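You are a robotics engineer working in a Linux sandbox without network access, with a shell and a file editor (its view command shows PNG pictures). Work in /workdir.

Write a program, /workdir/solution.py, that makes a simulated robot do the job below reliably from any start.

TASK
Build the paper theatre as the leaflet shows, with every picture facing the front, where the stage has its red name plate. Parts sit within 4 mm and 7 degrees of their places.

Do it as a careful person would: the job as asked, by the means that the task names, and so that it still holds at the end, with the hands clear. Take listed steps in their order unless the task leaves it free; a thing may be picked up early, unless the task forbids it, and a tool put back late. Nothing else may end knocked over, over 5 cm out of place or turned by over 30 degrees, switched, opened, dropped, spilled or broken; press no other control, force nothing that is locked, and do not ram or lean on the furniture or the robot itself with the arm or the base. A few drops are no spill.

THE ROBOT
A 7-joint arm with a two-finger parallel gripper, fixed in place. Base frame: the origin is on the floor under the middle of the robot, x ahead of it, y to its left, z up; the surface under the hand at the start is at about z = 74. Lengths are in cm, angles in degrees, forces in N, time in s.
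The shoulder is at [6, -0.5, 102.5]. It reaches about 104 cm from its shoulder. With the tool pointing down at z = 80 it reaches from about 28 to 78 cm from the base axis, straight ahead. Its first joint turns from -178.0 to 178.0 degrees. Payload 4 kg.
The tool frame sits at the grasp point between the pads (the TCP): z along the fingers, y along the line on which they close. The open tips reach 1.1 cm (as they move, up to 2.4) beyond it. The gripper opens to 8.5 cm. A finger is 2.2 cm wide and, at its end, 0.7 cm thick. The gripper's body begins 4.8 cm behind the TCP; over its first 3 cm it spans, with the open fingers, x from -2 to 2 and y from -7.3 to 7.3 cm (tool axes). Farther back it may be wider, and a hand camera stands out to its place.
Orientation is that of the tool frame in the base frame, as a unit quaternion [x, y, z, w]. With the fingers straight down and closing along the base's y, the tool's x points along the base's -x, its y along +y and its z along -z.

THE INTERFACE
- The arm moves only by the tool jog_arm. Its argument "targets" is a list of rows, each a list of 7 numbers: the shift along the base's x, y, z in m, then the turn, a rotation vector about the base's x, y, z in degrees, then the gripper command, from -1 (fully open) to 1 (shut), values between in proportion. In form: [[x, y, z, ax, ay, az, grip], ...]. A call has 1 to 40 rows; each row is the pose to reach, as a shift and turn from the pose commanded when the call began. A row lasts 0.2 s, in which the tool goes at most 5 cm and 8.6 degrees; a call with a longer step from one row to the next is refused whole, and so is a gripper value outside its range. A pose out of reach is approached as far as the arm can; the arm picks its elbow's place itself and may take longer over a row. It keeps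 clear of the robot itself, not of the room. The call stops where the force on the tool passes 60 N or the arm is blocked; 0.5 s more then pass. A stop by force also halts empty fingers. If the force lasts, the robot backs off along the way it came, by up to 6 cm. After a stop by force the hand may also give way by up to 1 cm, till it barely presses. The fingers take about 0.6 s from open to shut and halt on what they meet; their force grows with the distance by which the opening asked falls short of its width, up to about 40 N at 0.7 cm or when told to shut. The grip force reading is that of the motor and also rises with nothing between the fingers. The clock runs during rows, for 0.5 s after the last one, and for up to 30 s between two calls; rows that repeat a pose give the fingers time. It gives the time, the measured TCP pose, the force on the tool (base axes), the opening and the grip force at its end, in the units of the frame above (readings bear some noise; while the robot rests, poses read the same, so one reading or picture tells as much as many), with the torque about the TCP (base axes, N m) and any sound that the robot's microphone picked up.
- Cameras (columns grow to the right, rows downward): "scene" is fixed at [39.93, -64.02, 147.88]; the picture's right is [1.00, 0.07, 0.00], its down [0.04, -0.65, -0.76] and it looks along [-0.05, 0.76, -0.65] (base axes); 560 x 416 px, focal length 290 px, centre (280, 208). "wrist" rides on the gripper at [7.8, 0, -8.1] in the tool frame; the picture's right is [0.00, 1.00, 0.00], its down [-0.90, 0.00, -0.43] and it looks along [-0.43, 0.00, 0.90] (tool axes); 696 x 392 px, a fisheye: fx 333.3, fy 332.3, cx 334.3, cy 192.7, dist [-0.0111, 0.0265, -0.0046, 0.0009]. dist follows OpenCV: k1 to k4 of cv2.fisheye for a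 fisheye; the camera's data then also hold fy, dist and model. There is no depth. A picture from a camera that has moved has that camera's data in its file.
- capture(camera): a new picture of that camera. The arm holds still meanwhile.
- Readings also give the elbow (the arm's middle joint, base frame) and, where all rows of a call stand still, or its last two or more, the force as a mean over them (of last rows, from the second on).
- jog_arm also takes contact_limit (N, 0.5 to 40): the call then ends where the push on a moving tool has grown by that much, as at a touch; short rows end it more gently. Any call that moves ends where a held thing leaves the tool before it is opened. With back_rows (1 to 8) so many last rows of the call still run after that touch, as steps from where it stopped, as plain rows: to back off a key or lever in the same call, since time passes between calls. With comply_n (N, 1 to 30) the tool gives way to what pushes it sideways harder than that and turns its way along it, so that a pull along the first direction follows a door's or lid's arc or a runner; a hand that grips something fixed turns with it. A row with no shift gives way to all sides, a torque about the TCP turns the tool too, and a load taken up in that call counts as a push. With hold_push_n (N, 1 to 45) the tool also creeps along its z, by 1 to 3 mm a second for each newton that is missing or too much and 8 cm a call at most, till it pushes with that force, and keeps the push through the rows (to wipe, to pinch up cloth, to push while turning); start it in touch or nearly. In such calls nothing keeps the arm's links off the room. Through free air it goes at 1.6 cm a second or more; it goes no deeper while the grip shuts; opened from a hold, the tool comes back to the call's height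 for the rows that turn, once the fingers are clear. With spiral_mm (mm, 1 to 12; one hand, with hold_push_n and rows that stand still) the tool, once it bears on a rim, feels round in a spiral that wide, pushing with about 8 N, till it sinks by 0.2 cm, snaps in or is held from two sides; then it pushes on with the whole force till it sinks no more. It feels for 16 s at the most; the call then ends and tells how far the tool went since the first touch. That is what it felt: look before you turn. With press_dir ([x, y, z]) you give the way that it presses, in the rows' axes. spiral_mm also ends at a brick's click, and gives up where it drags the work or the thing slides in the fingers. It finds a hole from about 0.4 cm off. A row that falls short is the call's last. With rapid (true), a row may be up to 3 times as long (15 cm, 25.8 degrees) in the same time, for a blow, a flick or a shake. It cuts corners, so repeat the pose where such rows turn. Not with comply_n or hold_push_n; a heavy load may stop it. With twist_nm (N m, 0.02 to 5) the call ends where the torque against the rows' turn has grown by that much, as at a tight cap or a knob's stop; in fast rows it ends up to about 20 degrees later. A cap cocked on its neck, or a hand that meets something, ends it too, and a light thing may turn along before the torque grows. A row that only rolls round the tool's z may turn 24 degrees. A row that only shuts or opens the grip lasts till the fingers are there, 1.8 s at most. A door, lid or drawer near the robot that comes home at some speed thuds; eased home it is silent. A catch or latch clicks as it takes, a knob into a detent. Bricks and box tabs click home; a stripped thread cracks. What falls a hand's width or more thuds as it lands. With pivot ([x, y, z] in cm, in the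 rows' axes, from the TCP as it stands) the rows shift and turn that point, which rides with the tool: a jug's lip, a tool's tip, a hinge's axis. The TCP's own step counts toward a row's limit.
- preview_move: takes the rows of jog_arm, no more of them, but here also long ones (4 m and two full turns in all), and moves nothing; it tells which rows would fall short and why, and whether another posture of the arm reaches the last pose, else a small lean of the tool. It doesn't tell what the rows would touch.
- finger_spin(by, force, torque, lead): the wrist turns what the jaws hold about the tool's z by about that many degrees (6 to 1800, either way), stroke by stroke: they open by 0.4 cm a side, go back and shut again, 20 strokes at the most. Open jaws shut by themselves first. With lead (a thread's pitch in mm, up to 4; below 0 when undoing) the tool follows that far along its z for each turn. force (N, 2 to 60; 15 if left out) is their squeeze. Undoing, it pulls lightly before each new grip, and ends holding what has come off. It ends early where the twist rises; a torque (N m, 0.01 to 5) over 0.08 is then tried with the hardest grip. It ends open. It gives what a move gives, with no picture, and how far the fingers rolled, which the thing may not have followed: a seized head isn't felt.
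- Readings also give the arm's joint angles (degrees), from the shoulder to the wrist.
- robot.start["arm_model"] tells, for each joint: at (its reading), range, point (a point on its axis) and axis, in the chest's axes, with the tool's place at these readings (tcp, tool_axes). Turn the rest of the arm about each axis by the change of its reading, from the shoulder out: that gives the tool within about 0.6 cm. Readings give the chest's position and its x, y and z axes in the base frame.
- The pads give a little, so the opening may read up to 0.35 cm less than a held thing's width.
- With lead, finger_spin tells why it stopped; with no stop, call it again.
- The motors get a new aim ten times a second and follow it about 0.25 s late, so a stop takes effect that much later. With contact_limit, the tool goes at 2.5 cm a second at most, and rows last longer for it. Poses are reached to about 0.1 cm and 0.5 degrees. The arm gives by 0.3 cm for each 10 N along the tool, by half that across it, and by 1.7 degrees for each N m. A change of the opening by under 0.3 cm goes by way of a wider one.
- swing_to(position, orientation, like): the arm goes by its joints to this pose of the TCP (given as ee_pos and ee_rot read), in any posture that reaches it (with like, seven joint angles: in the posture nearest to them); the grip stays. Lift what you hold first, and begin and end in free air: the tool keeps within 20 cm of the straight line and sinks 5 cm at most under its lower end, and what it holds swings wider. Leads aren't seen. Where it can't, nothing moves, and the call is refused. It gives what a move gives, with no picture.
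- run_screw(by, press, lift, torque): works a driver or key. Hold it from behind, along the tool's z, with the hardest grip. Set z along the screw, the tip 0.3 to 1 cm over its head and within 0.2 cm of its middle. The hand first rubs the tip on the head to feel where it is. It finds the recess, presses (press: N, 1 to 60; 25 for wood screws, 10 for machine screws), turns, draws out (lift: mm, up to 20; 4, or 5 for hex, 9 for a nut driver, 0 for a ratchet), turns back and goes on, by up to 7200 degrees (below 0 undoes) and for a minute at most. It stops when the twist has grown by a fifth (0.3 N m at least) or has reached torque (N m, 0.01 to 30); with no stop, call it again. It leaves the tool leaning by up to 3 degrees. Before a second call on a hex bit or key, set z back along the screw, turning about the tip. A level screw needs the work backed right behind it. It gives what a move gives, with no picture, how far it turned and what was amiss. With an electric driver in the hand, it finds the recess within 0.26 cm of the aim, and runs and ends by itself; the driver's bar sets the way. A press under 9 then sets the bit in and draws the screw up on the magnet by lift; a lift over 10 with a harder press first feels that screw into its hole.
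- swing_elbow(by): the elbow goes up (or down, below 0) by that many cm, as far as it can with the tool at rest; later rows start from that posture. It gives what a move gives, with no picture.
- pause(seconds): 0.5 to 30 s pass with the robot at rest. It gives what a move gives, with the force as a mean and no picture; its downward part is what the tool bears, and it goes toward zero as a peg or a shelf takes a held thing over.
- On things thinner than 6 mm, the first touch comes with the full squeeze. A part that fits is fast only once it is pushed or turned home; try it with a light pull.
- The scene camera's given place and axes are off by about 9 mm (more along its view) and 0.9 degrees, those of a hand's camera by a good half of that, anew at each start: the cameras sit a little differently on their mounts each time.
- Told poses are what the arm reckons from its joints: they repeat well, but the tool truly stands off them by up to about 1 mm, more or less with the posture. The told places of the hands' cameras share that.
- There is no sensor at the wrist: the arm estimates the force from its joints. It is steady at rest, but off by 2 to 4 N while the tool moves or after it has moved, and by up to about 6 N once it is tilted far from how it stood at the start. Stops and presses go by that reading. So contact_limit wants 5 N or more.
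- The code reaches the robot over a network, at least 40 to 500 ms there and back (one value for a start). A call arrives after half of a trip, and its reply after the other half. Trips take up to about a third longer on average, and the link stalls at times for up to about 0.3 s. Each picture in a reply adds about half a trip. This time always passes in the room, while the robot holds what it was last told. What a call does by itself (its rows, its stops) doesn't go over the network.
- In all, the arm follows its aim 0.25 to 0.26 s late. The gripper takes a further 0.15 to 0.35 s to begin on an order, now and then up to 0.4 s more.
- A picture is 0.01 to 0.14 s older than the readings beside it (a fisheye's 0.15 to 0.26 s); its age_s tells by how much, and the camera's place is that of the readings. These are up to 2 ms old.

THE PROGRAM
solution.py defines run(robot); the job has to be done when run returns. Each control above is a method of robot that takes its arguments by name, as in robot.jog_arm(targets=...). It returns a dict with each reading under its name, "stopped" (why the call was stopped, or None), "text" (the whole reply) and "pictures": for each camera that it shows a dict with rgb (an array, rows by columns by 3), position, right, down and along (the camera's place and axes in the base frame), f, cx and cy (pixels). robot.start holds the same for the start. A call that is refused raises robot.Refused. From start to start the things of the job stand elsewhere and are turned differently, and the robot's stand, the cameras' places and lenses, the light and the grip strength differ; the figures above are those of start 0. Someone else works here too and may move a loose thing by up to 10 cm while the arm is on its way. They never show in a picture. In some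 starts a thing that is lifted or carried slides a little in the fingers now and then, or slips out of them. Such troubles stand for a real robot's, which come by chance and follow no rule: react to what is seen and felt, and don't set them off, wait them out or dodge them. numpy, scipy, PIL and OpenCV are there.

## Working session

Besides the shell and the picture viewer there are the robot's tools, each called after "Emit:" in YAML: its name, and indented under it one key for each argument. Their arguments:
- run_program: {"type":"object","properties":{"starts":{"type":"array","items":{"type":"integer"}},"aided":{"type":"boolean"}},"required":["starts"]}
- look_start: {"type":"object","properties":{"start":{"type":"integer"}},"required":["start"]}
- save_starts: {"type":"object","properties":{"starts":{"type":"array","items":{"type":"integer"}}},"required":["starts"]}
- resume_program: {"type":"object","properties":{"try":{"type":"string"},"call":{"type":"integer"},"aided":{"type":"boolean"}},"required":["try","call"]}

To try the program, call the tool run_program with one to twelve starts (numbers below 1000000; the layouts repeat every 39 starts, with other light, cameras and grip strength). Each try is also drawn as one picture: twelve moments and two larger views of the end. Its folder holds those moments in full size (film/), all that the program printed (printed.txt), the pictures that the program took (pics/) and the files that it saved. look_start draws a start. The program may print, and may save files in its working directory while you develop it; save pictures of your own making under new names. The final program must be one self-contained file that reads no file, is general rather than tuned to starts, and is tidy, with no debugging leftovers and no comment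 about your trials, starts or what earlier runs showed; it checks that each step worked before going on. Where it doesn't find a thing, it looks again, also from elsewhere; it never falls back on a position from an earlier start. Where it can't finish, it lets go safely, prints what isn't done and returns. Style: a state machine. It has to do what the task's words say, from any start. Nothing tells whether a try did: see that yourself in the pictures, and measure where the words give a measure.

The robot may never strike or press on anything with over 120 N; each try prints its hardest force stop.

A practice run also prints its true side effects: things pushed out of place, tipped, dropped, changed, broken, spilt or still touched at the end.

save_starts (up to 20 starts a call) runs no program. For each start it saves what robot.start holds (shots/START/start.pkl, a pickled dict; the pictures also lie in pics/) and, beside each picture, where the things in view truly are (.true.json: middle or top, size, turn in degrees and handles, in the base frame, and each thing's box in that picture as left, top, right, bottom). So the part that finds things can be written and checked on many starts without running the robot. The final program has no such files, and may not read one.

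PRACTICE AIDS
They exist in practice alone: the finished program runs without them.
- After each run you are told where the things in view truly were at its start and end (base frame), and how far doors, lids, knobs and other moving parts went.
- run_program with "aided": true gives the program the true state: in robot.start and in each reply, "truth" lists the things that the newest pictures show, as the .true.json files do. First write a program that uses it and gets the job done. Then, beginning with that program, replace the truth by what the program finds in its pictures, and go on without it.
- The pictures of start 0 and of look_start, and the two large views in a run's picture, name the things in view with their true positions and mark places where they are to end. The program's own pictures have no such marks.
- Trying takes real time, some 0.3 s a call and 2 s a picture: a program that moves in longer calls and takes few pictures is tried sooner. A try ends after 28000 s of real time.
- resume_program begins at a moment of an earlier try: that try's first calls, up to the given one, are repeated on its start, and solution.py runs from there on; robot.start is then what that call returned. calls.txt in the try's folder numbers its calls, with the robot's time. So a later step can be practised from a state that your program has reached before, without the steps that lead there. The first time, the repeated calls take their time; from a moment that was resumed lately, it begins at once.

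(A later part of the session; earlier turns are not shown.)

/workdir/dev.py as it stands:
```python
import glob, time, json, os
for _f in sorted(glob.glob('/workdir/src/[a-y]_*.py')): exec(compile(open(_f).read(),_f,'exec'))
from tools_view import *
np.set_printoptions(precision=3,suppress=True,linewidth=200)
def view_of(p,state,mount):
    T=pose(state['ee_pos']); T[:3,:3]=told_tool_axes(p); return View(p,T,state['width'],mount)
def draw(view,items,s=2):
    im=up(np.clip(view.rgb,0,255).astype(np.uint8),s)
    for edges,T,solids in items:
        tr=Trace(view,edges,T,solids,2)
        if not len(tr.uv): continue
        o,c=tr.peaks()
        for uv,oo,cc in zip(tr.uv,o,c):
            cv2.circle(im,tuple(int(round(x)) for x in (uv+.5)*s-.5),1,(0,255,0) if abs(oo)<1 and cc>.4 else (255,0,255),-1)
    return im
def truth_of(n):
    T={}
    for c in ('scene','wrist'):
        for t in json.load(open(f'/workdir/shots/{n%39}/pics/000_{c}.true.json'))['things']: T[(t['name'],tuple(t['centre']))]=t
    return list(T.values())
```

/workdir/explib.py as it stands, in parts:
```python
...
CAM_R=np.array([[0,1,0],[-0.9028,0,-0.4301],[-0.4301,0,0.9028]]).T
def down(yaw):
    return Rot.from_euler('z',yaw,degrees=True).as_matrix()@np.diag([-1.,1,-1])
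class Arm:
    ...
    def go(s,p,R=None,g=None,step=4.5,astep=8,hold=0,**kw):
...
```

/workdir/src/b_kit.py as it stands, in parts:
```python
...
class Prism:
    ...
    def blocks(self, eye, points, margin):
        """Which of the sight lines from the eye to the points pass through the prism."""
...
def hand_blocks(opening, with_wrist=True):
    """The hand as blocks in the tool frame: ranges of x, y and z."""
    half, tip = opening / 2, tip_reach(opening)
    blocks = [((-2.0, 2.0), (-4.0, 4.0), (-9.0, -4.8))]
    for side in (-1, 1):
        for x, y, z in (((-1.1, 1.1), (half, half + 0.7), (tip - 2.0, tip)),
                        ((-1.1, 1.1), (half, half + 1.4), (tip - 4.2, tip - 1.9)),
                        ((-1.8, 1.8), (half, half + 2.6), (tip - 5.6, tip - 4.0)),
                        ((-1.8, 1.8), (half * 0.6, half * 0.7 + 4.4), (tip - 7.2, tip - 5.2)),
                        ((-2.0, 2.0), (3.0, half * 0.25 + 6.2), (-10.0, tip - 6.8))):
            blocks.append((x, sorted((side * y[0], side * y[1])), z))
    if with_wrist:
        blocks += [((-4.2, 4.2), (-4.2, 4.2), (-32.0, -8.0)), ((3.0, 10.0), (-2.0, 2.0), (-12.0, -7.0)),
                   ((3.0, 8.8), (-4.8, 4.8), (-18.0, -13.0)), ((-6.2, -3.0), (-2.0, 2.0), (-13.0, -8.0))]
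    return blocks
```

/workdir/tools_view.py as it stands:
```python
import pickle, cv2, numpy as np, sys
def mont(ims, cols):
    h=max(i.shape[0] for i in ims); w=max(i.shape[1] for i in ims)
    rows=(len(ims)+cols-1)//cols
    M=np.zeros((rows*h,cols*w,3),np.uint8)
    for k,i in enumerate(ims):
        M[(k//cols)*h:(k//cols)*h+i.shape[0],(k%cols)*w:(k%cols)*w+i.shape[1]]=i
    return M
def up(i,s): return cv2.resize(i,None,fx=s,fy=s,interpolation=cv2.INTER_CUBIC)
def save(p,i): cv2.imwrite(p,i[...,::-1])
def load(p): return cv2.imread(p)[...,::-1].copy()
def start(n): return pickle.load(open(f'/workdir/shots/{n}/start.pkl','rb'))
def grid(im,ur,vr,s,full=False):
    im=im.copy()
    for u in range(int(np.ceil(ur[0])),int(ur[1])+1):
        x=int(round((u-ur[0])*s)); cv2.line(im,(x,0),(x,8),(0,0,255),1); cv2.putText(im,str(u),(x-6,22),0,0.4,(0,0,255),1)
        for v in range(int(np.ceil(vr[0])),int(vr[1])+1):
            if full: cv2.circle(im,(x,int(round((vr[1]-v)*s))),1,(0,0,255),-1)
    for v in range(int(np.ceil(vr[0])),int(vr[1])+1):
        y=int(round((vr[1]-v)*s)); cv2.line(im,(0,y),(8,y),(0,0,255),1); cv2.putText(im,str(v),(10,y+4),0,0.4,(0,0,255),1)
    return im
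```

View /workdir/v/a.png

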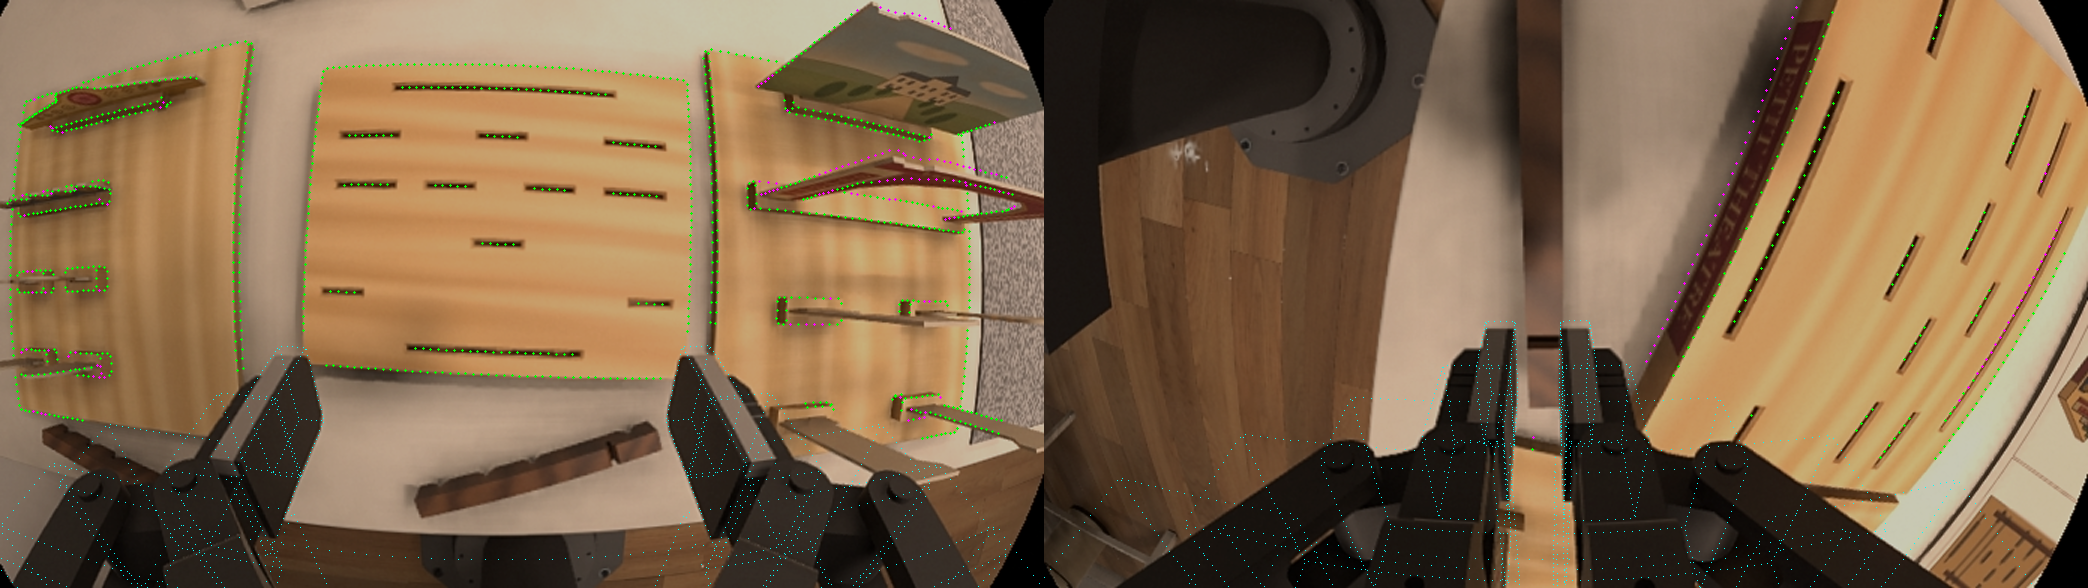

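```bash
cd /workdir; python3 - <<'EOF'
s=open('src/b_kit.py').read()
old=s[s.index("        for x, y, z in (((-1.1, 1.1)"):s.index("            blocks.append((x, sorted")]
new='''        for x, y, z in (((-1.1, 1.1), (half, half + 0.7), (tip - 1.2, tip)),
                        ((-1.1, 1.1), (half, half + 1.4), (tip - 4.4, tip - 0.9)),
                        ((-1.5, 1.5), (half, half + 2.8), (tip - 5.8, tip - 4.2)),
                        ((-1.8, 1.8), (half * 0.6, half * 0.5 + 4.8), (tip - 7.2, tip - 5.6)),
                        ((-2.0, 2.0), (3.0, half * 0.25 + 6.2), (-10.0, tip - 7.0))):
'''
open('src/b_kit.py','w').write(s.replace(old,new))
EOF
cat > ex1.py <<'EOF'
def run(robot):
    A=Arm(robot)
    def state():
        p=robot.capture(camera='wrist')['pictures']['wrist']
        R=np.array([p['right'],p['down'],p['along']]).T@CAM_R.T; R=Rot.from_matrix(R).as_matrix()
        return np.array(p['position'])-R@[7.78,0,-8.1],R
    def rep(tag,goal,Rg):
        c,R=state(); e=np.array(A.last['ee_pos'])
        print(f'{tag:10s} ee',(e-goal).round(2),'cam',(c-goal).round(3),'rot',Rot.from_matrix(R@Rg.T).as_rotvec(degrees=True).round(2),'tab',(e+R[:,2]*12-goal-Rg[:,2]*12).round(3),A.last['ft_force'],A.last['clock'])
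        return e,R
    for goal,yaw in (([55,5,98],-92),([64,20,100],-250)):
        goal=np.array(goal,float); Rg=down(yaw)
        A.go(goal+[-3,-10,8],down(yaw+60 if yaw>-200 else -170),g=1); A.go(goal+[0,0,8],Rg); A.go(goal,Rg,step=3); rep('arrive',goal,Rg)
        A.last=robot.pause(seconds=0.5); rep('pause',goal,Rg)
        A.last=robot.pause(seconds=2); e,R=rep('pause2',goal,Rg)
        for k in range(3):
            A.go(A.p+goal-e,Rg@R.T@A.R,hold=1); e,R=rep('corr',goal,Rg)
        for k in range(3):
            goal=goal-[0,0,0.8]; A.go(A.p-[0,0,0.8],step=0.2); rep('down',goal,Rg)
        for k in range(3):
            goal=goal+[0.03,0,0]; A.go(A.p+[0.03,0,0],hold=1); rep('x+',goal,Rg)
        for k in range(2):
            goal=goal+[0,0.05,0]; A.go(A.p+[0,0.05,0],hold=1); rep('y+',goal,Rg)
EOF
cat explib.py ex1.py > solution.py
```

```text
(no output)
```

Emit:
run_program:
  starts: [0]

```text
start 0: the program ran to its end; ended at 50 s after 60 calls; force stops 0; side effects: none; picture: runs/009_start0/film.png
truly, at the start (base frame, cm): theatre stage middle [57.3, 4.6, 75.3], turned -92.0 degrees; fountain figure middle [48.1, 33.7, 78.2], turned -89.0 degrees; armchair figure middle [48.0, 40.1, 78.0], turned -89.0 degrees; flower urn figure middle [54.1, 33.8, 78.0], turned -89.0 degrees; dancer figure middle [54.0, 40.2, 78.7], turned -89.0 degrees; footlight strip middle [60.1, 37.1, 76.7], turned -89.0 degrees; garden backdrop middle [65.2, -20.5, 81.2], turned -92.0 degrees; tree wing middle [51.9, -15.0, 81.0], turned -92.0 degrees; tree wing middle [51.6, -25.2, 81.0], turned -92.0 degrees; column wing middle [45.1, -14.2, 81.0], turned -92.0 degrees; column wing middle [44.8, -25.6, 81.0], turned -92.0 degrees; stage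 arch middle [58.3, -20.3, 81.2], turned -92.0 degrees; roof beam middle [40.5, 32.9, 75.1], turned -13.0 degrees; roof beam middle [42.8, 2.4, 75.1], turned 16.0 degrees; roof crest middle [66.6, 33.0, 77.2], turned -89.0 degrees; figure board middle [56.7, 32.8, 74.9], turned -89.0 degrees
truly, at the end (base frame, cm): theatre stage middle [57.3, 4.6, 75.3], turned -92.0 degrees; fountain figure middle [48.1, 33.7, 78.2], turned -89.0 degrees; flower urn figure middle [54.1, 33.8, 78.0], turned -89.0 degrees; footlight strip middle [60.1, 37.1, 76.7], turned -89.0 degrees; garden backdrop middle [65.2, -20.5, 81.2], turned -92.0 degrees; tree wing middle [51.9, -15.0, 81.0], turned -92.0 degrees; tree wing middle [51.6, -25.2, 81.0], turned -92.0 degrees; column wing middle [45.1, -14.2, 81.0], turned -92.0 degrees; column wing middle [44.8, -25.6, 81.0], turned -92.0 degrees; stage arch middle [58.3, -20.3, 81.2], turned -92.0 degrees; roof beam middle [40.5, 32.9, 75.1], turned -13.0 degrees; roof beam middle [42.8, 2.4, 75.1], turned 16.0 degrees; roof crest middle [66.6, 33.0, 77.2], turned -89.0 degrees; figure board middle [56.7, 32.8, 74.9], turned -89.0 degrees; leaflet middle [85.2, 2.5, 87.3], turned -82.0 degrees
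41] rot [-0.14  0.11 -0.03] tab [-0.094 -0.029  0.   ] [0.0, -0.4, 2.3] 19.9
x+         ee [-0.04  0.01 -0.  ] cam [-0.044 -0.114 -0.041] rot [-0.14  0.14 -0.02] tab [-0.068 -0.019  0.   ] [-1.5, -1.7, 2.3] 21.1
x+         ee [-0.07  0.01  0.02] cam [-0.072 -0.115 -0.02 ] rot [-0.14  0.12 -0.03] tab [-0.094 -0.02   0.02 ] [-1.8, -1.5, 2.9] 22.3
y+         ee [-0.07 -0.05  0.01] cam [-0.072 -0.165 -0.02 ] rot [-0.14  0.12 -0.03] tab [-0.095 -0.08   0.01 ] [-1.4, -2.1, 1.8] 23.4
y+         ee [-0.08  0.01 -0.  ] cam [-0.054 -0.107 -0.028] rot [-0.16  0.14 -0.02] tab [-0.11  -0.023  0.   ] [-0.6, -3.6, 2.0] 24.6
arrive     ee [-0.01 -0.04  0.04] cam [ 0.005 -0.163  0.026] rot [-0.19  0.02 -0.07] tab [-0.015 -0.081  0.04 ] [-0.4, -0.9, -1.1] 31.5
pause      ee [ 0.   -0.05  0.04] cam [ 0.019 -0.173  0.035] rot [-0.2   0.01 -0.09] tab [-0.002 -0.092  0.04 ] [-0.7, -1.6, 0.4] 32.7
pause2     ee [ 0.   -0.05  0.04] cam [ 0.019 -0.183  0.035] rot [-0.2   0.01 -0.09] tab [-0.002 -0.092  0.04 ] [0.0, -1.5, 0.9] 35.5
corr       ee [ 0.    0.02 -0.06] cam [ 0.026 -0.074 -0.071] rot [ 0.29  0.04 -0.1 ] tab [-0.008  0.081 -0.06 ] [-1.7, -1.5, 1.1] 36.7
corr       ee [ 0.03 -0.02 -0.03] cam [ 0.034 -0.133 -0.035] rot [-0.03 -0.01  0.2 ] tab [ 0.031 -0.027 -0.03 ] [0.4, -2.3, 1.2] 37.8
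corr       ee [-0.09 -0.03  0.03] cam [-0.06  -0.112  0.028] rot [-0.02  0.01  0.22] tab [-0.092 -0.033  0.03 ] [-1.4, -2.3, 0.2] 39.0
down       ee [-0.03 -0.02  0.01] cam [-0.027 -0.144 -0.014] rot [-0.03  0.    0.21] tab [-0.03  -0.027  0.01 ] [-1.6, -0.7, 1.1] 40.6
down       ee [-0.01  0.04  0.02] cam [ 0.006 -0.093  0.009] rot [-0.02  0.03  0.22] tab [-0.017  0.035  0.02 ] [-1.6, -2.3, 3.3] 42.1
down       ee [-0.06  0.04  0.03] cam [-0.011 -0.102  0.049] rot [-0.02  0.02  0.21] tab [-0.064  0.036  0.03 ] [-1.4, -1.8, 1.8] 43.7
x+         ee [-0.07  0.03  0.07] cam [-0.037 -0.11   0.079] rot [-0.   -0.01  0.21] tab [-0.068  0.029  0.07 ] [-1.6, -2.1, 0.9] 44.9
x+         ee [0.   0.02 0.09] cam [ 0.014 -0.103  0.066] rot [-0.03 -0.02  0.21] tab [0.003 0.014 0.09 ] [-0.7, -1.4, 2.4] 46.1
x+         ee [-0.04  0.02  0.1 ] cam [-0.024 -0.102  0.086] rot [-0.02 -0.03  0.22] tab [-0.034  0.016  0.1  ] [-0.1, -1.9, 1.6] 47.2
y+         ee [-0.04 -0.03  0.1 ] cam [-0.025 -0.153  0.076] rot [-0.02 -0.02  0.22] tab [-0.035 -0.035  0.1  ] [-0.5, -1.8, 2.8] 48.4
y+         ee [-0.04  0.04  0.07] cam [-0.036 -0.093  0.046] rot [-0.03  0.    0.2 ] tab [-0.04   0.033  0.07 ] [-1.2, -2.6, 2.6] 49.5
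```

```bash
cd /workdir; cat $(ls -d runs/*/ | tail -1)printed.txt
```

```text
arrive     ee [ 0.   -0.04 -0.03] cam [-0.001 -0.178 -0.067] rot [-0.16  0.19 -0.02] tab [-0.041 -0.074 -0.03 ] [-0.4, -2.2, 0.3] 6.6
pause      ee [-0.02 -0.03  0.  ] cam [ 0.01  -0.166 -0.019] rot [-0.15  0.12 -0.01] tab [-0.045 -0.061  0.   ] [-2.0, -2.4, 1.5] 7.9
pause2     ee [-0.02 -0.03 -0.01] cam [ 0.01  -0.166 -0.019] rot [-0.15  0.13 -0.01] tab [-0.047 -0.061 -0.01 ] [-1.7, -2.2, 0.6] 10.6
corr       ee [-0.02 -0.03 -0.01] cam [ 0.009 -0.166 -0.019] rot [-0.15  0.13 -0.01] tab [-0.047 -0.061 -0.01 ] [-1.6, -1.4, 1.1] 11.8
corr       ee [0.07 0.   0.  ] cam [ 0.096 -0.121 -0.013] rot [ 0.38 -0.34 -0.01] tab [0.141 0.08  0.   ] [-2.3, -2.5, 2.3] 12.9
corr       ee [-0.03 -0.01  0.01] cam [-0.001 -0.117 -0.018] rot [-0.15  0.14 -0.  ] tab [-0.059 -0.042  0.01 ] [0.5, -2.5, 2.0] 14.1
down       ee [-0.04 -0.01 -0.02] cam [-0.019 -0.118 -0.007] rot [-0.16  0.18 -0.02] tab [-0.077 -0.043 -0.02 ] [-1.1, -2.3, 3.5] 15.6
down       ee [-0.05  0.   -0.02] cam [-0.024 -0.127 -0.019] rot [-0.15  0.15 -0.01] tab [-0.081 -0.032 -0.02 ] [-0.5, -2.3, 2.3] 17.2
down       ee [-0.04  0.   -0.04] cam [-0.035 -0.116 -0.07 ] rot [-0.14  0.14 -0.03] tab [-0.069 -0.03  -0.04 ] [-0.6, -1.4, 3.0] 18.8
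x+         ee [-0.07  0.   -0.  ] cam [-0.071 -0.115 -0.041] rot [-0.14  0.11 -0.03] tab [-0.094 -0.029  0.   ] [0.0, -0.4, 2.3] 19.9
x+         ee [-0.04  0.01 -0.  ] cam [-0.044 -0.114 -0.041] rot [-0.14  0.14 -0.02] tab [-0.068 -0.019  0.   ] [-1.5, -1.7, 2.3] 21.1
x+         ee [-0.07  0.01  0.02] cam [-0.072 -0.115 -0.02 ] rot [-0.14  0.12 -0.03] tab [-0.094 -0.02   0.02 ] [-1.8, -1.5, 2.9] 22.3
y+         ee [-0.07 -0.05  0.01] cam [-0.072 -0.165 -0.02 ] rot [-0.14  0.12 -0.03] tab [-0.095 -0.08   0.01 ] [-1.4, -2.1, 1.8] 23.4
y+         ee [-0.08  0.01 -0.  ] cam [-0.054 -0.107 -0.028] rot [-0.16  0.14 -0.02] tab [-0.11  -0.023  0.   ] [-0.6, -3.6, 2.0] 24.6
arrive     ee [-0.01 -0.04  0.04] cam [ 0.005 -0.163  0.026] rot [-0.19  0.02 -0.07] tab [-0.015 -0.081  0.04 ] [-0.4, -0.9, -1.1] 31.5
pause      ee [ 0.   -0.05  0.04] cam [ 0.019 -0.173  0.035] rot [-0.2   0.01 -0.09] tab [-0.002 -0.092  0.04 ] [-0.7, -1.6, 0.4] 32.7
pause2     ee [ 0.   -0.05  0.04] cam [ 0.019 -0.183  0.035] rot [-0.2   0.01 -0.09] tab [-0.002 -0.092  0.04 ] [0.0, -1.5, 0.9] 35.5
corr       ee [ 0.    0.02 -0.06] cam [ 0.026 -0.074 -0.071] rot [ 0.29  0.04 -0.1 ] tab [-0.008  0.081 -0.06 ] [-1.7, -1.5, 1.1] 36.7
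corr       ee [ 0.03 -0.02 -0.03] cam [ 0.034 -0.133 -0.035] rot [-0.03 -0.01  0.2 ] tab [ 0.031 -0.027 -0.03 ] [0.4, -2.3, 1.2] 37.8
corr       ee [-0.09 -0.03  0.03] cam [-0.06  -0.112  0.028] rot [-0.02  0.01  0.22] tab [-0.092 -0.033  0.03 ] [-1.4, -2.3, 0.2] 39.0
down       ee [-0.03 -0.02  0.01] cam [-0.027 -0.144 -0.014] rot [-0.03  0.    0.21] tab [-0.03  -0.027  0.01 ] [-1.6, -0.7, 1.1] 40.6
down       ee [-0.01  0.04  0.02] cam [ 0.006 -0.093  0.009] rot [-0.02  0.03  0.22] tab [-0.017  0.035  0.02 ] [-1.6, -2.3, 3.3] 42.1
down       ee [-0.06  0.04  0.03] cam [-0.011 -0.102  0.049] rot [-0.02  0.02  0.21] tab [-0.064  0.036  0.03 ] [-1.4, -1.8, 1.8] 43.7
x+         ee [-0.07  0.03  0.07] cam [-0.037 -0.11   0.079] rot [-0.   -0.01  0.21] tab [-0.068  0.029  0.07 ] [-1.6, -2.1, 0.9] 44.9
x+         ee [0.   0.02 0.09] cam [ 0.014 -0.103  0.066] rot [-0.03 -0.02  0.21] tab [0.003 0.014 0.09 ] [-0.7, -1.4, 2.4] 46.1
x+         ee [-0.04  0.02  0.1 ] cam [-0.024 -0.102  0.086] rot [-0.02 -0.03  0.22] tab [-0.034  0.016  0.1  ] [-0.1, -1.9, 1.6] 47.2
y+         ee [-0.04 -0.03  0.1 ] cam [-0.025 -0.153  0.076] rot [-0.02 -0.02  0.22] tab [-0.035 -0.035  0.1  ] [-0.5, -1.8, 2.8] 48.4
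y+         ee [-0.04  0.04  0.07] cam [-0.036 -0.093  0.046] rot [-0.03  0.    0.2 ] tab [-0.04   0.033  0.07 ] [-1.2, -2.6, 2.6] 49.5
```

```bash
cd /workdir && ls -la . src && cat src/a_core.py src/b_kit.py
```

```text
.:
total 9396
drwxr-xr-x  8 agent agent    4096 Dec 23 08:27 .
drwxr-xr-x 22 root  root     4096 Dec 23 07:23 ..
-rw-r--r--  1 agent agent 9541482 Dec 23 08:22 cards_rect.pkl
-rw-r--r--  1 agent agent     940 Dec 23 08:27 dev.py
-rw-r--r--  1 agent agent    1372 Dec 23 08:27 ex1.py
-rw-r--r--  1 agent agent    1633 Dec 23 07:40 explib.py
-rw-r--r--  1 agent agent     874 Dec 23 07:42 geo.py
drwxr-xr-x  2 agent agent    4096 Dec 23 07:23 pics
drwxr-xr-x  9 agent agent    4096 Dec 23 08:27 runs
drwxr-xr-x 42 agent agent    4096 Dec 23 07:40 shots
-rw-r--r--  1 agent agent    3005 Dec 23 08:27 solution.py
drwxr-xr-x  2 agent agent    4096 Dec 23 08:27 src
drwxr-xr-x  3 agent agent    4096 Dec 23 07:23 start0
-rw-r--r--  1 agent agent     991 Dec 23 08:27 t1.py
-rw-r--r--  1 agent agent    3349 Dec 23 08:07 t_cal.py
-rw-r--r--  1 agent agent    1579 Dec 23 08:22 t_cards.py
-rw-r--r--  1 agent agent     510 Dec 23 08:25 t_hold.py
-rw-r--r--  1 agent agent    1130 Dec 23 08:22 tools_view.py
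drwxr-xr-x  2 agent agent    4096 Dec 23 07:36 v

src:
total 44
drwxr-xr-x 2 agent agent  4096 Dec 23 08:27 .
drwxr-xr-x 8 agent agent  4096 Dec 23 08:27 ..
-rw-r--r-- 1 agent agent  1594 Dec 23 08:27 a_core.py
-rw-r--r-- 1 agent agent 14802 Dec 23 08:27 b_kit.py
-rw-r--r-- 1 agent agent 12578 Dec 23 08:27 c_vision.py
import cv2
import numpy as np
from scipy.ndimage import gaussian_filter1d, maximum_filter1d, uniform_filter1d
from scipy.spatial.transform import Rotation

# ------------------------------------------------------------------ poses
# A pose is a 4 x 4 matrix.  Lengths are in cm, angles in degrees.


def pose(shift=(0, 0, 0), turn=(0, 0, 0)):
    """The pose with this shift and this rotation vector."""
    T = np.eye(4)
    T[:3, :3] = Rotation.from_rotvec(np.asarray(turn, float), degrees=True).as_matrix()
    T[:3, 3] = shift
    return T


def flat(x, y, z, yaw):
    return pose((x, y, z), (0, 0, yaw))


def inv(T):
    out = np.eye(4)
    out[:3, :3] = T[:3, :3].T
    out[:3, 3] = -T[:3, :3].T @ T[:3, 3]
    return out


def at(T, points):
    return np.asarray(points, float) @ T[:3, :3].T + T[:3, 3]


def turn_of(T):
    return Rotation.from_matrix(T[:3, :3]).as_rotvec(degrees=True)


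def yaw_of(T):
    return float(np.degrees(np.arctan2(T[1, 0], T[0, 0])))


def wrap(angle):
    return (angle + 180) % 360 - 180


def unit(v):
    v = np.asarray(v, float)
    return v / (np.linalg.norm(v, axis=-1, keepdims=True) + 1e-12)


def bilinear(image, uv):
    """The image's values at these pixel places, for any shape of uv."""
    spots = np.asarray(uv, np.float32).reshape(-1, 2)
    count = len(spots)
    spots = np.pad(spots, ((0, -count % 512 + 512), (0, 0))).reshape(-1, 512, 2)
    values = cv2.remap(image, spots, None, cv2.INTER_LINEAR, borderMode=cv2.BORDER_REPLICATE)
    return values.reshape(-1, *image.shape[2:])[:count].reshape(np.shape(uv)[:-1] + image.shape[2:])


# ------------------------------------------------------------------ shapes


class Prism:
    """An outline in the x-z plane, drawn out along y and set at `place` in its owner's frame."""

    CELL = 0.05
    RIM = 2.0

    def __init__(self, outline, thickness, place=None):
        outline = np.array(outline, float)
        ahead = np.roll(outline, -1, 0)
        if np.sum(outline[:, 0] * ahead[:, 1] - ahead[:, 0] * outline[:, 1]) < 0:
            outline = outline[::-1]
        self.outline = outline
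        self.place = np.eye(4) if place is None else place
        self.low = np.insert(outline.min(0), 1, -thickness / 2)
        self.high = np.insert(outline.max(0), 1, thickness / 2)
        self.field = None if len(outline) == 4 else self._field()

    def _cells(self, xz):
        return (xz - self.low[::2] + self.RIM) / self.CELL

    def _field(self):
        columns, rows = np.ceil(self._cells(self.high[::2] + self.RIM)).astype(int) + 1
        mask = np.zeros((rows, columns), np.uint8)
        cv2.fillPoly(mask, [np.round(self._cells(self.outline) * 16).astype(np.int32)], 1, shift=4)
        outside, inside = (cv2.distanceTransform(m, cv2.DIST_L2, 5) for m in (1 - mask, mask))
        return (outside - inside) * self.CELL

    def distance(self, points):
        """Signed distance of points, given in the prism's own frame."""
        gaps = np.maximum(self.low - points, points - self.high)
        if self.field is not None:
            beyond = np.linalg.norm(np.maximum(gaps[..., ::2], 0), axis=-1)
            inplane = bilinear(self.field, self._cells(points[..., ::2]))
            gaps = np.stack([np.where(beyond > 0, np.maximum(inplane, beyond), inplane), gaps[..., 1]], -1)
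        return np.linalg.norm(np.maximum(gaps, 0), axis=-1) + np.minimum(gaps.max(-1), 0)

    def blocks(self, eye, points, margin):
        """Which of the sight lines from the eye to the points pass through the prism."""
        span = points - eye
        span = np.where(np.abs(span) < 1e-9, 1e-9, span)
        a, b = (self.low - margin - eye) / span, (self.high + margin - eye) / span
        enter = np.maximum(np.minimum(a, b).max(1), 0)
        leave = np.minimum(np.maximum(a, b).min(1), 1 - (0.3 + 2 * margin) / np.linalg.norm(span, axis=1))
        hit = enter < leave
        if self.field is not None and hit.any():
            steps = enter[hit, None] + (leave - enter)[hit, None] * np.linspace(0, 1, 7)
            probes = eye + steps[..., None] * span[hit, None]
            hit[hit] = (bilinear(self.field, self._cells(probes[..., ::2])) < margin).any(1)
        return hit

    def edges(self, step, faces_only=False):
        """Sample points of the edges, as rows for `line`."""
        rows = []
        corners = np.insert(self.outline, 1, 0, axis=1)
        sides = np.roll(corners, -1, 0) - corners
        normals = unit(np.cross((0, -1, 0), -sides))
        for i, (corner, side, normal) in enumerate(zip(corners, sides, normals)):
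            for y in (self.low[1], self.high[1]):
                start, face = corner + (0, y, 0), (0, np.sign(y), 0)
                rows.append(line(start, start + side, step, face, face if faces_only else normal))
            if not faces_only and np.cross(sides[i - 1], side)[1] < 0:
                rows.append(line(corner + (0, self.low[1], 0), corner + (0, self.high[1], 0), step,
                                 normal, normals[i - 1]))
        return shifted(self.place, np.concatenate(rows))


def box(x, y, z):
    """A block that spans these three ranges."""
    outline = [(x[0], z[0]), (x[1], z[0]), (x[1], z[1]), (x[0], z[1])]
    return Prism(outline, abs(y[1] - y[0]), pose((0, (y[0] + y[1]) / 2, 0)))


def line(start, end, step, face=(0, 0, 1), other_face=(0, 0, 1), groove=False):
    """Samples of an edge.  Each holds its place, its direction, the normals of the two faces
    that meet there, and whether it is a dark groove rather than a step in colour."""
    start, end = np.array(start, float), np.array(end, float)
    count = int(round(np.linalg.norm(end - start) / step))
    rows = np.zeros((count, 5, 3))
    rows[:, 0] = start + (end - start) * (np.arange(count)[:, None] + 0.5) / max(count, 1)
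    rows[:, 1], rows[:, 2], rows[:, 3], rows[:, 4] = unit(end - start), face, other_face, groove
    return rows


def shifted(T, edges):
    out = edges.copy()
    out[:, :4] = edges[:, :4] @ T[:3, :3].T
    out[:, 0] += T[:3, 3]
    return out


class Thing:
    """A rigid thing.  It stands in the room, or rides on a carrier (a board, the stage, the hand)."""

    def __init__(self, name, solids, edges):
        self.name, self.solids, self.edges = name, solids, edges
        self.carrier = None
        self.local = None

    @property
    def pose(self):
        if self.local is None or self.carrier is None:
            return self.local
        base = self.carrier.pose
        return None if base is None else base @ self.local

    def put(self, T, carrier=None):
        self.carrier = carrier
        self.local = T if carrier is None else inv(carrier.pose) @ T

    def placed_solids(self):
        return [(solid, self.pose @ solid.place) for solid in self.solids]


# ------------------------------------------------------------------ the kit
# Stage, boards and cards share their axes: x to the right as seen from the front, y to the
# back, z up.  A card's origin is the middle of its tab's lower edge.  A beam's origin is its
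# middle, and its x runs from the end with the crest's slot to the far end.

TABLE_Z = 74.0
STAGE_SIZE = (20.8, 16.8, 2.6)
BOARD_SIZE = (24.0, 26.0, 0.8)
CARD_THICKNESS = 0.2
TAB = 1.4
WING_TOP = 12.4
BEAM_SIZE = (14.2, 1.2, 2.2)
BEAM_NOTCHES = (-5.7, 0.1, 2.9, 5.7)
BEAM_SLOT = -4.3
NOTCH_DEPTH = 0.9
SLOT_DEPTH = 1.0
CREST_TAB = 0.6
BEAM_X, BEAM_Y = 8.2, 1.3
LEAFLET_SIZE = (42.0, 32.8)
LEAFLET_SLOPE = 54.0


def mirrored(half):
    return half + [(-x, z) for x, z in half[::-1] if x]


def tab_side(half_width):
    return [(half_width - 0.25, 0), (half_width, 0.25), (half_width, TAB)]


def tabbed(body, half_width):
    """The outline of a body, given from its right shoulder round to its left one, with its tab."""
    return tab_side(half_width) + body + [(-x, z) for x, z in tab_side(half_width)[::-1]]


def flipped(outline):
    return [(-x, z) for x, z in outline]


def top_with_beam_seats(half_width):
    return [(half_width, 12.8), (9.15, 12.8), (8.9, WING_TOP), (7.5, WING_TOP), (7.25, 12.8)]


FOUNTAIN = tabbed(mirrored([(2.03, TAB), (2.03, 2.5), (1.9, 2.65), (1.88, 3.9), (1.7, 4.9), (1.35, 5.8),
                            (0.95, 6.45), (0.5, 6.78), (0, 6.88)]), 1.2)
ARMCHAIR = tabbed(mirrored([(1.72, TAB), (1.8, 2.25), (1.72, 2.65), (1.95, 3.15), (2.05, 4.05), (1.9, 4.5),
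                            (1.52, 4.7), (1.48, 5.35), (1.2, 5.95), (0.65, 6.3), (0, 6.4)]), 1.2)
URN = tabbed(mirrored([(1.7, TAB), (1.7, 1.88), (0.6, 1.88), (0.5, 2.1), (1.1, 2.65), (1.35, 3.9), (1.7, 4.45),
                       (1.8, 5.05), (1.6, 5.65), (1.1, 6.1), (0.5, 6.3), (0, 6.35)]), 1.2)
DANCER = tabbed([(1.7, TAB), (1.7, 1.88), (0.3, 1.88), (0.3, 2.4), (1.25, 3.1), (1.2, 3.5), (0.95, 3.8)]
                + mirrored([(1.6, 4.05), (1.8, 4.45), (1.55, 4.85), (0.55, 5.15), (0.6, 5.9), (1.15, 6.65),
                            (0.6, 7.65), (0.3, 7.8)])
                + [(-0.45, 3.7), (-0.45, 1.88), (-1.7, 1.88), (-1.7, TAB)], 1.2)
LAMPS = [(x + 0.92 * np.cos(a), 2.83 + 0.92 * np.sin(a))
         for x in (5.4, 2.7, 0, -2.7, -5.4) for a in np.linspace(0.05, np.pi - 0.05, 6)]
FOOTLIGHTS = tabbed([(6.6, TAB), (6.6, 2.88)] + LAMPS + [(-6.6, 2.88), (-6.6, TAB)], 4.5)
BACKDROP = tabbed(mirrored([(9.5, TAB)] + top_with_beam_seats(9.5)), 6.0)
TREE = tabbed([(1.6, TAB), (2.05, 2.0), (2.2, 2.7), (1.95, 3.4), (1.4, 3.85), (0.7, 3.98), (-0.2, 3.6), (-0.2, 5.8),
               (0.4, 6.1), (0.7, 6.7), (0.65, 7.25), (1.5, 7.7), (1.85, 8.5), (1.8, 9.25), (2.6, 9.75),
               (2.95, 10.7), (2.7, 11.65), (2.1, 12.2), (1.4, WING_TOP), (-2.22, WING_TOP), (-2.22, TAB)], 1.6)
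COLUMN = tabbed([(1.62, TAB), (1.62, 2.8), (1.02, 2.8), (1.02, 10.2), (1.82, 11.2), (1.82, WING_TOP),
                 (-2.2, WING_TOP), (-2.2, TAB)], 1.6)
ARCH = mirrored([(3.0, 10.65), (5.5, 9.35), (6.8, 7.1), (6.8, TAB), (7.1, TAB), (7.1, 0.25), (7.35, 0), (9.05, 0),
                 (9.3, 0.25), (9.3, TAB), (9.8, TAB)] + top_with_beam_seats(9.8))
CREST = mirrored([(7.25, 0), (7.58, CREST_TAB), (9.4, CREST_TAB), (9.4, 2.1), (2.2, 3.8), (1.25, 4.8)])

# In the leaflet's order: name, outline, board, place on the board, length of its holder,
# place on the stage, and the middle and length of each of its slots there.
FIGURES, SCENERY = "figure board", "scenery board"
CARD_TABLE = [
    ("fountain", FOUNTAIN, FIGURES, (-1.0, -8.5), 3.6, (0.0, 4.2), [(0, 2.4)]),
    ("armchair", ARMCHAIR, FIGURES, (-7.4, -8.5), 3.6, (-2.6, 1.4), [(0, 2.4)]),
    ("flower urn", URN, FIGURES, (-1.0, -2.5), 3.6, (2.6, 1.4), [(0, 2.4)]),
    ("dancer", DANCER, FIGURES, (-7.4, -2.5), 3.6, (0.0, -1.6), [(0, 2.4)]),
    ("footlights", FOOTLIGHTS, FIGURES, (-4.2, 3.5), 10.2, (0.0, -7.2), [(0, 9.0)]),
    ("backdrop", BACKDROP, SCENERY, (0.0, 10.2), 13.2, (0.0, 7.0), [(0, 12.0)]),
    ("left tree", TREE, SCENERY, (-5.5, -3.4), 4.4, (-7.2, 4.2), [(0, 3.2)]),
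    ("right tree", flipped(TREE), SCENERY, (5.5, -3.4), 4.4, (7.2, 4.2), [(0, 3.2)]),
    ("left column", COLUMN, SCENERY, (-5.5, -10.2), 4.4, (-7.2, 1.4), [(0, 3.2)]),
    ("right column", flipped(COLUMN), SCENERY, (5.5, -10.2), 4.4, (7.2, 1.4), [(0, 3.2)]),
    ("arch", ARCH, SCENERY, (0.0, 3.4), 19.8, (0.0, -4.4), [(-8.2, 2.2), (8.2, 2.2)]),
    ("crest", CREST, FIGURES, (0.0, 10.0), 12.0, (0.0, BEAM_Y + BEAM_SLOT), []),
]
BEAM_Z = STAGE_SIZE[2] - TAB + WING_TOP - NOTCH_DEPTH + BEAM_SIZE[2] / 2


def slab(size):
    return box((-size[0] / 2, size[0] / 2), (-size[1] / 2, size[1] / 2), (0, size[2]))


def make_card(name, outline, board, rack, holder, seat, slots):
    solid = Prism(outline, CARD_THICKNESS)
    edges = solid.edges(0.45, faces_only=True)
    card = Thing(name, [solid], edges[edges[:, 0, 2] > TAB + 0.05])
    card.board = board
    card.rack = pose((*rack, BOARD_SIZE[2]))
    card.holder = box((rack[0] - holder / 2, rack[0] + holder / 2), (rack[1] - 0.81, rack[1] + 0.81),
                      (BOARD_SIZE[2], BOARD_SIZE[2] + 1.1))
    foot = STAGE_SIZE[2] - TAB if slots else BEAM_Z + BEAM_SIZE[2] / 2 - SLOT_DEPTH - CREST_TAB
    card.seat = pose((*seat, foot))
    floor = STAGE_SIZE[2] - 0.12
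    card.grooves = [line((seat[0] + x - length / 2 + 0.2, seat[1], floor),
                         (seat[0] + x + length / 2 - 0.2, seat[1], floor), 0.4, groove=True) for x, length in slots]
    return card


def make_beam(name):
    end, top = BEAM_SIZE[0] / 2, BEAM_SIZE[2] / 2
    outline = [(-end, -top)]
    for x in BEAM_NOTCHES:
        outline += [(x - 0.5, -top), (x - 0.13, 0.5 - top), (x - 0.13, NOTCH_DEPTH - top),
                    (x + 0.13, NOTCH_DEPTH - top), (x + 0.13, 0.5 - top), (x + 0.5, -top)]
    x = BEAM_SLOT
    outline += [(end, -top), (end, top), (x + 0.29, top), (x + 0.13, top - 0.25), (x + 0.13, top - SLOT_DEPTH),
                (x - 0.13, top - SLOT_DEPTH), (x - 0.13, top - 0.25), (x - 0.29, top), (-end, top)]
    block = box((-end, end), (-BEAM_SIZE[1] / 2, BEAM_SIZE[1] / 2), (-top, top))
    beam = Thing(name, [block], block.edges(0.3))
    beam.profile = Prism(outline, BEAM_SIZE[1])
    return beam


def make_leaflet():
    """The leaflet's origin is the middle of its lower edge, on the table."""
    width, height = LEAFLET_SIZE
    sheet = Prism([(-width / 2, 0), (width / 2, 0), (width / 2, height), (-width / 2, height)], 0.3,
                  pose(turn=(LEAFLET_SLOPE - 90, 0, 0)))
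    leaflet = Thing("leaflet", [sheet], sheet.edges(0.8, faces_only=True))
    return leaflet


class World:
    """What the robot believes about the things of the job."""

    def __init__(self):
        self.cards = [make_card(*row) for row in CARD_TABLE]
        self.card = {card.name: card for card in self.cards}
        self.crest = self.card["crest"]
        self.stage = Thing("stage", [slab(STAGE_SIZE)], slab(STAGE_SIZE).edges(0.4))
        self.boards = {}
        for name in (FIGURES, SCENERY):
            own = [card for card in self.cards if card.board == name]
            solids = [slab(BOARD_SIZE)] + [card.holder for card in own]
            board = self.boards[name] = Thing(name, solids, np.concatenate([s.edges(0.6) for s in solids]))
            for card in own:
                card.board = card.carrier = board
                card.local = card.rack
        self.beams = [make_beam("first beam"), make_beam("second beam")]
        self.leaflet = make_leaflet()
        self.things = [self.stage, *self.boards.values(), *self.cards, *self.beams, self.leaflet]

    def solids(self, but=()):
        return [pair for thing in self.things if thing.pose is not None and thing not in but
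                for pair in thing.placed_solids()]

    def riders(self, thing):
        return [other for other in self.things if other.carrier is thing]

    def edges(self, thing):
        """The edges that show where a thing is, in its own frame."""
        rows = [thing.edges]
        if thing is self.stage:
            rows += [groove for card in self.cards if card.carrier is not thing for groove in card.grooves]
        elif thing in self.boards.values():
            rows += [shifted(card.local, card.edges) for card in self.riders(thing) if card in self.cards]
        return np.concatenate(rows)


# ------------------------------------------------------------------ the hand

FULL_OPENING = 8.53


def tip_reach(opening):
    """How far the finger tips stand beyond the TCP."""
    return 2.4 - 1.3 * (opening / FULL_OPENING) ** 2.2


def hand_blocks(opening, with_wrist=True):
    """The hand as blocks in the tool frame: ranges of x, y and z."""
    half, tip = opening / 2, tip_reach(opening)
    blocks = [((-2.0, 2.0), (-4.0, 4.0), (-9.0, -4.8))]
    for side in (-1, 1):
        for x, y, z in (((-1.1, 1.1), (half, half + 0.7), (tip - 1.2, tip)),
                        ((-1.1, 1.1), (half, half + 1.4), (tip - 4.4, tip - 0.9)),
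                        ((-1.5, 1.5), (half, half + 2.8), (tip - 5.8, tip - 4.2)),
                        ((-1.8, 1.8), (half * 0.6, half * 0.5 + 4.8), (tip - 7.2, tip - 5.6)),
                        ((-2.0, 2.0), (3.0, half * 0.25 + 6.2), (-10.0, tip - 7.0))):
            blocks.append((x, sorted((side * y[0], side * y[1])), z))
    if with_wrist:
        blocks += [((-4.2, 4.2), (-4.2, 4.2), (-32.0, -8.0)), ((3.0, 10.0), (-2.0, 2.0), (-12.0, -7.0)),
                   ((3.0, 8.8), (-4.8, 4.8), (-18.0, -13.0)), ((-6.2, -3.0), (-2.0, 2.0), (-13.0, -8.0))]
    return blocks
```

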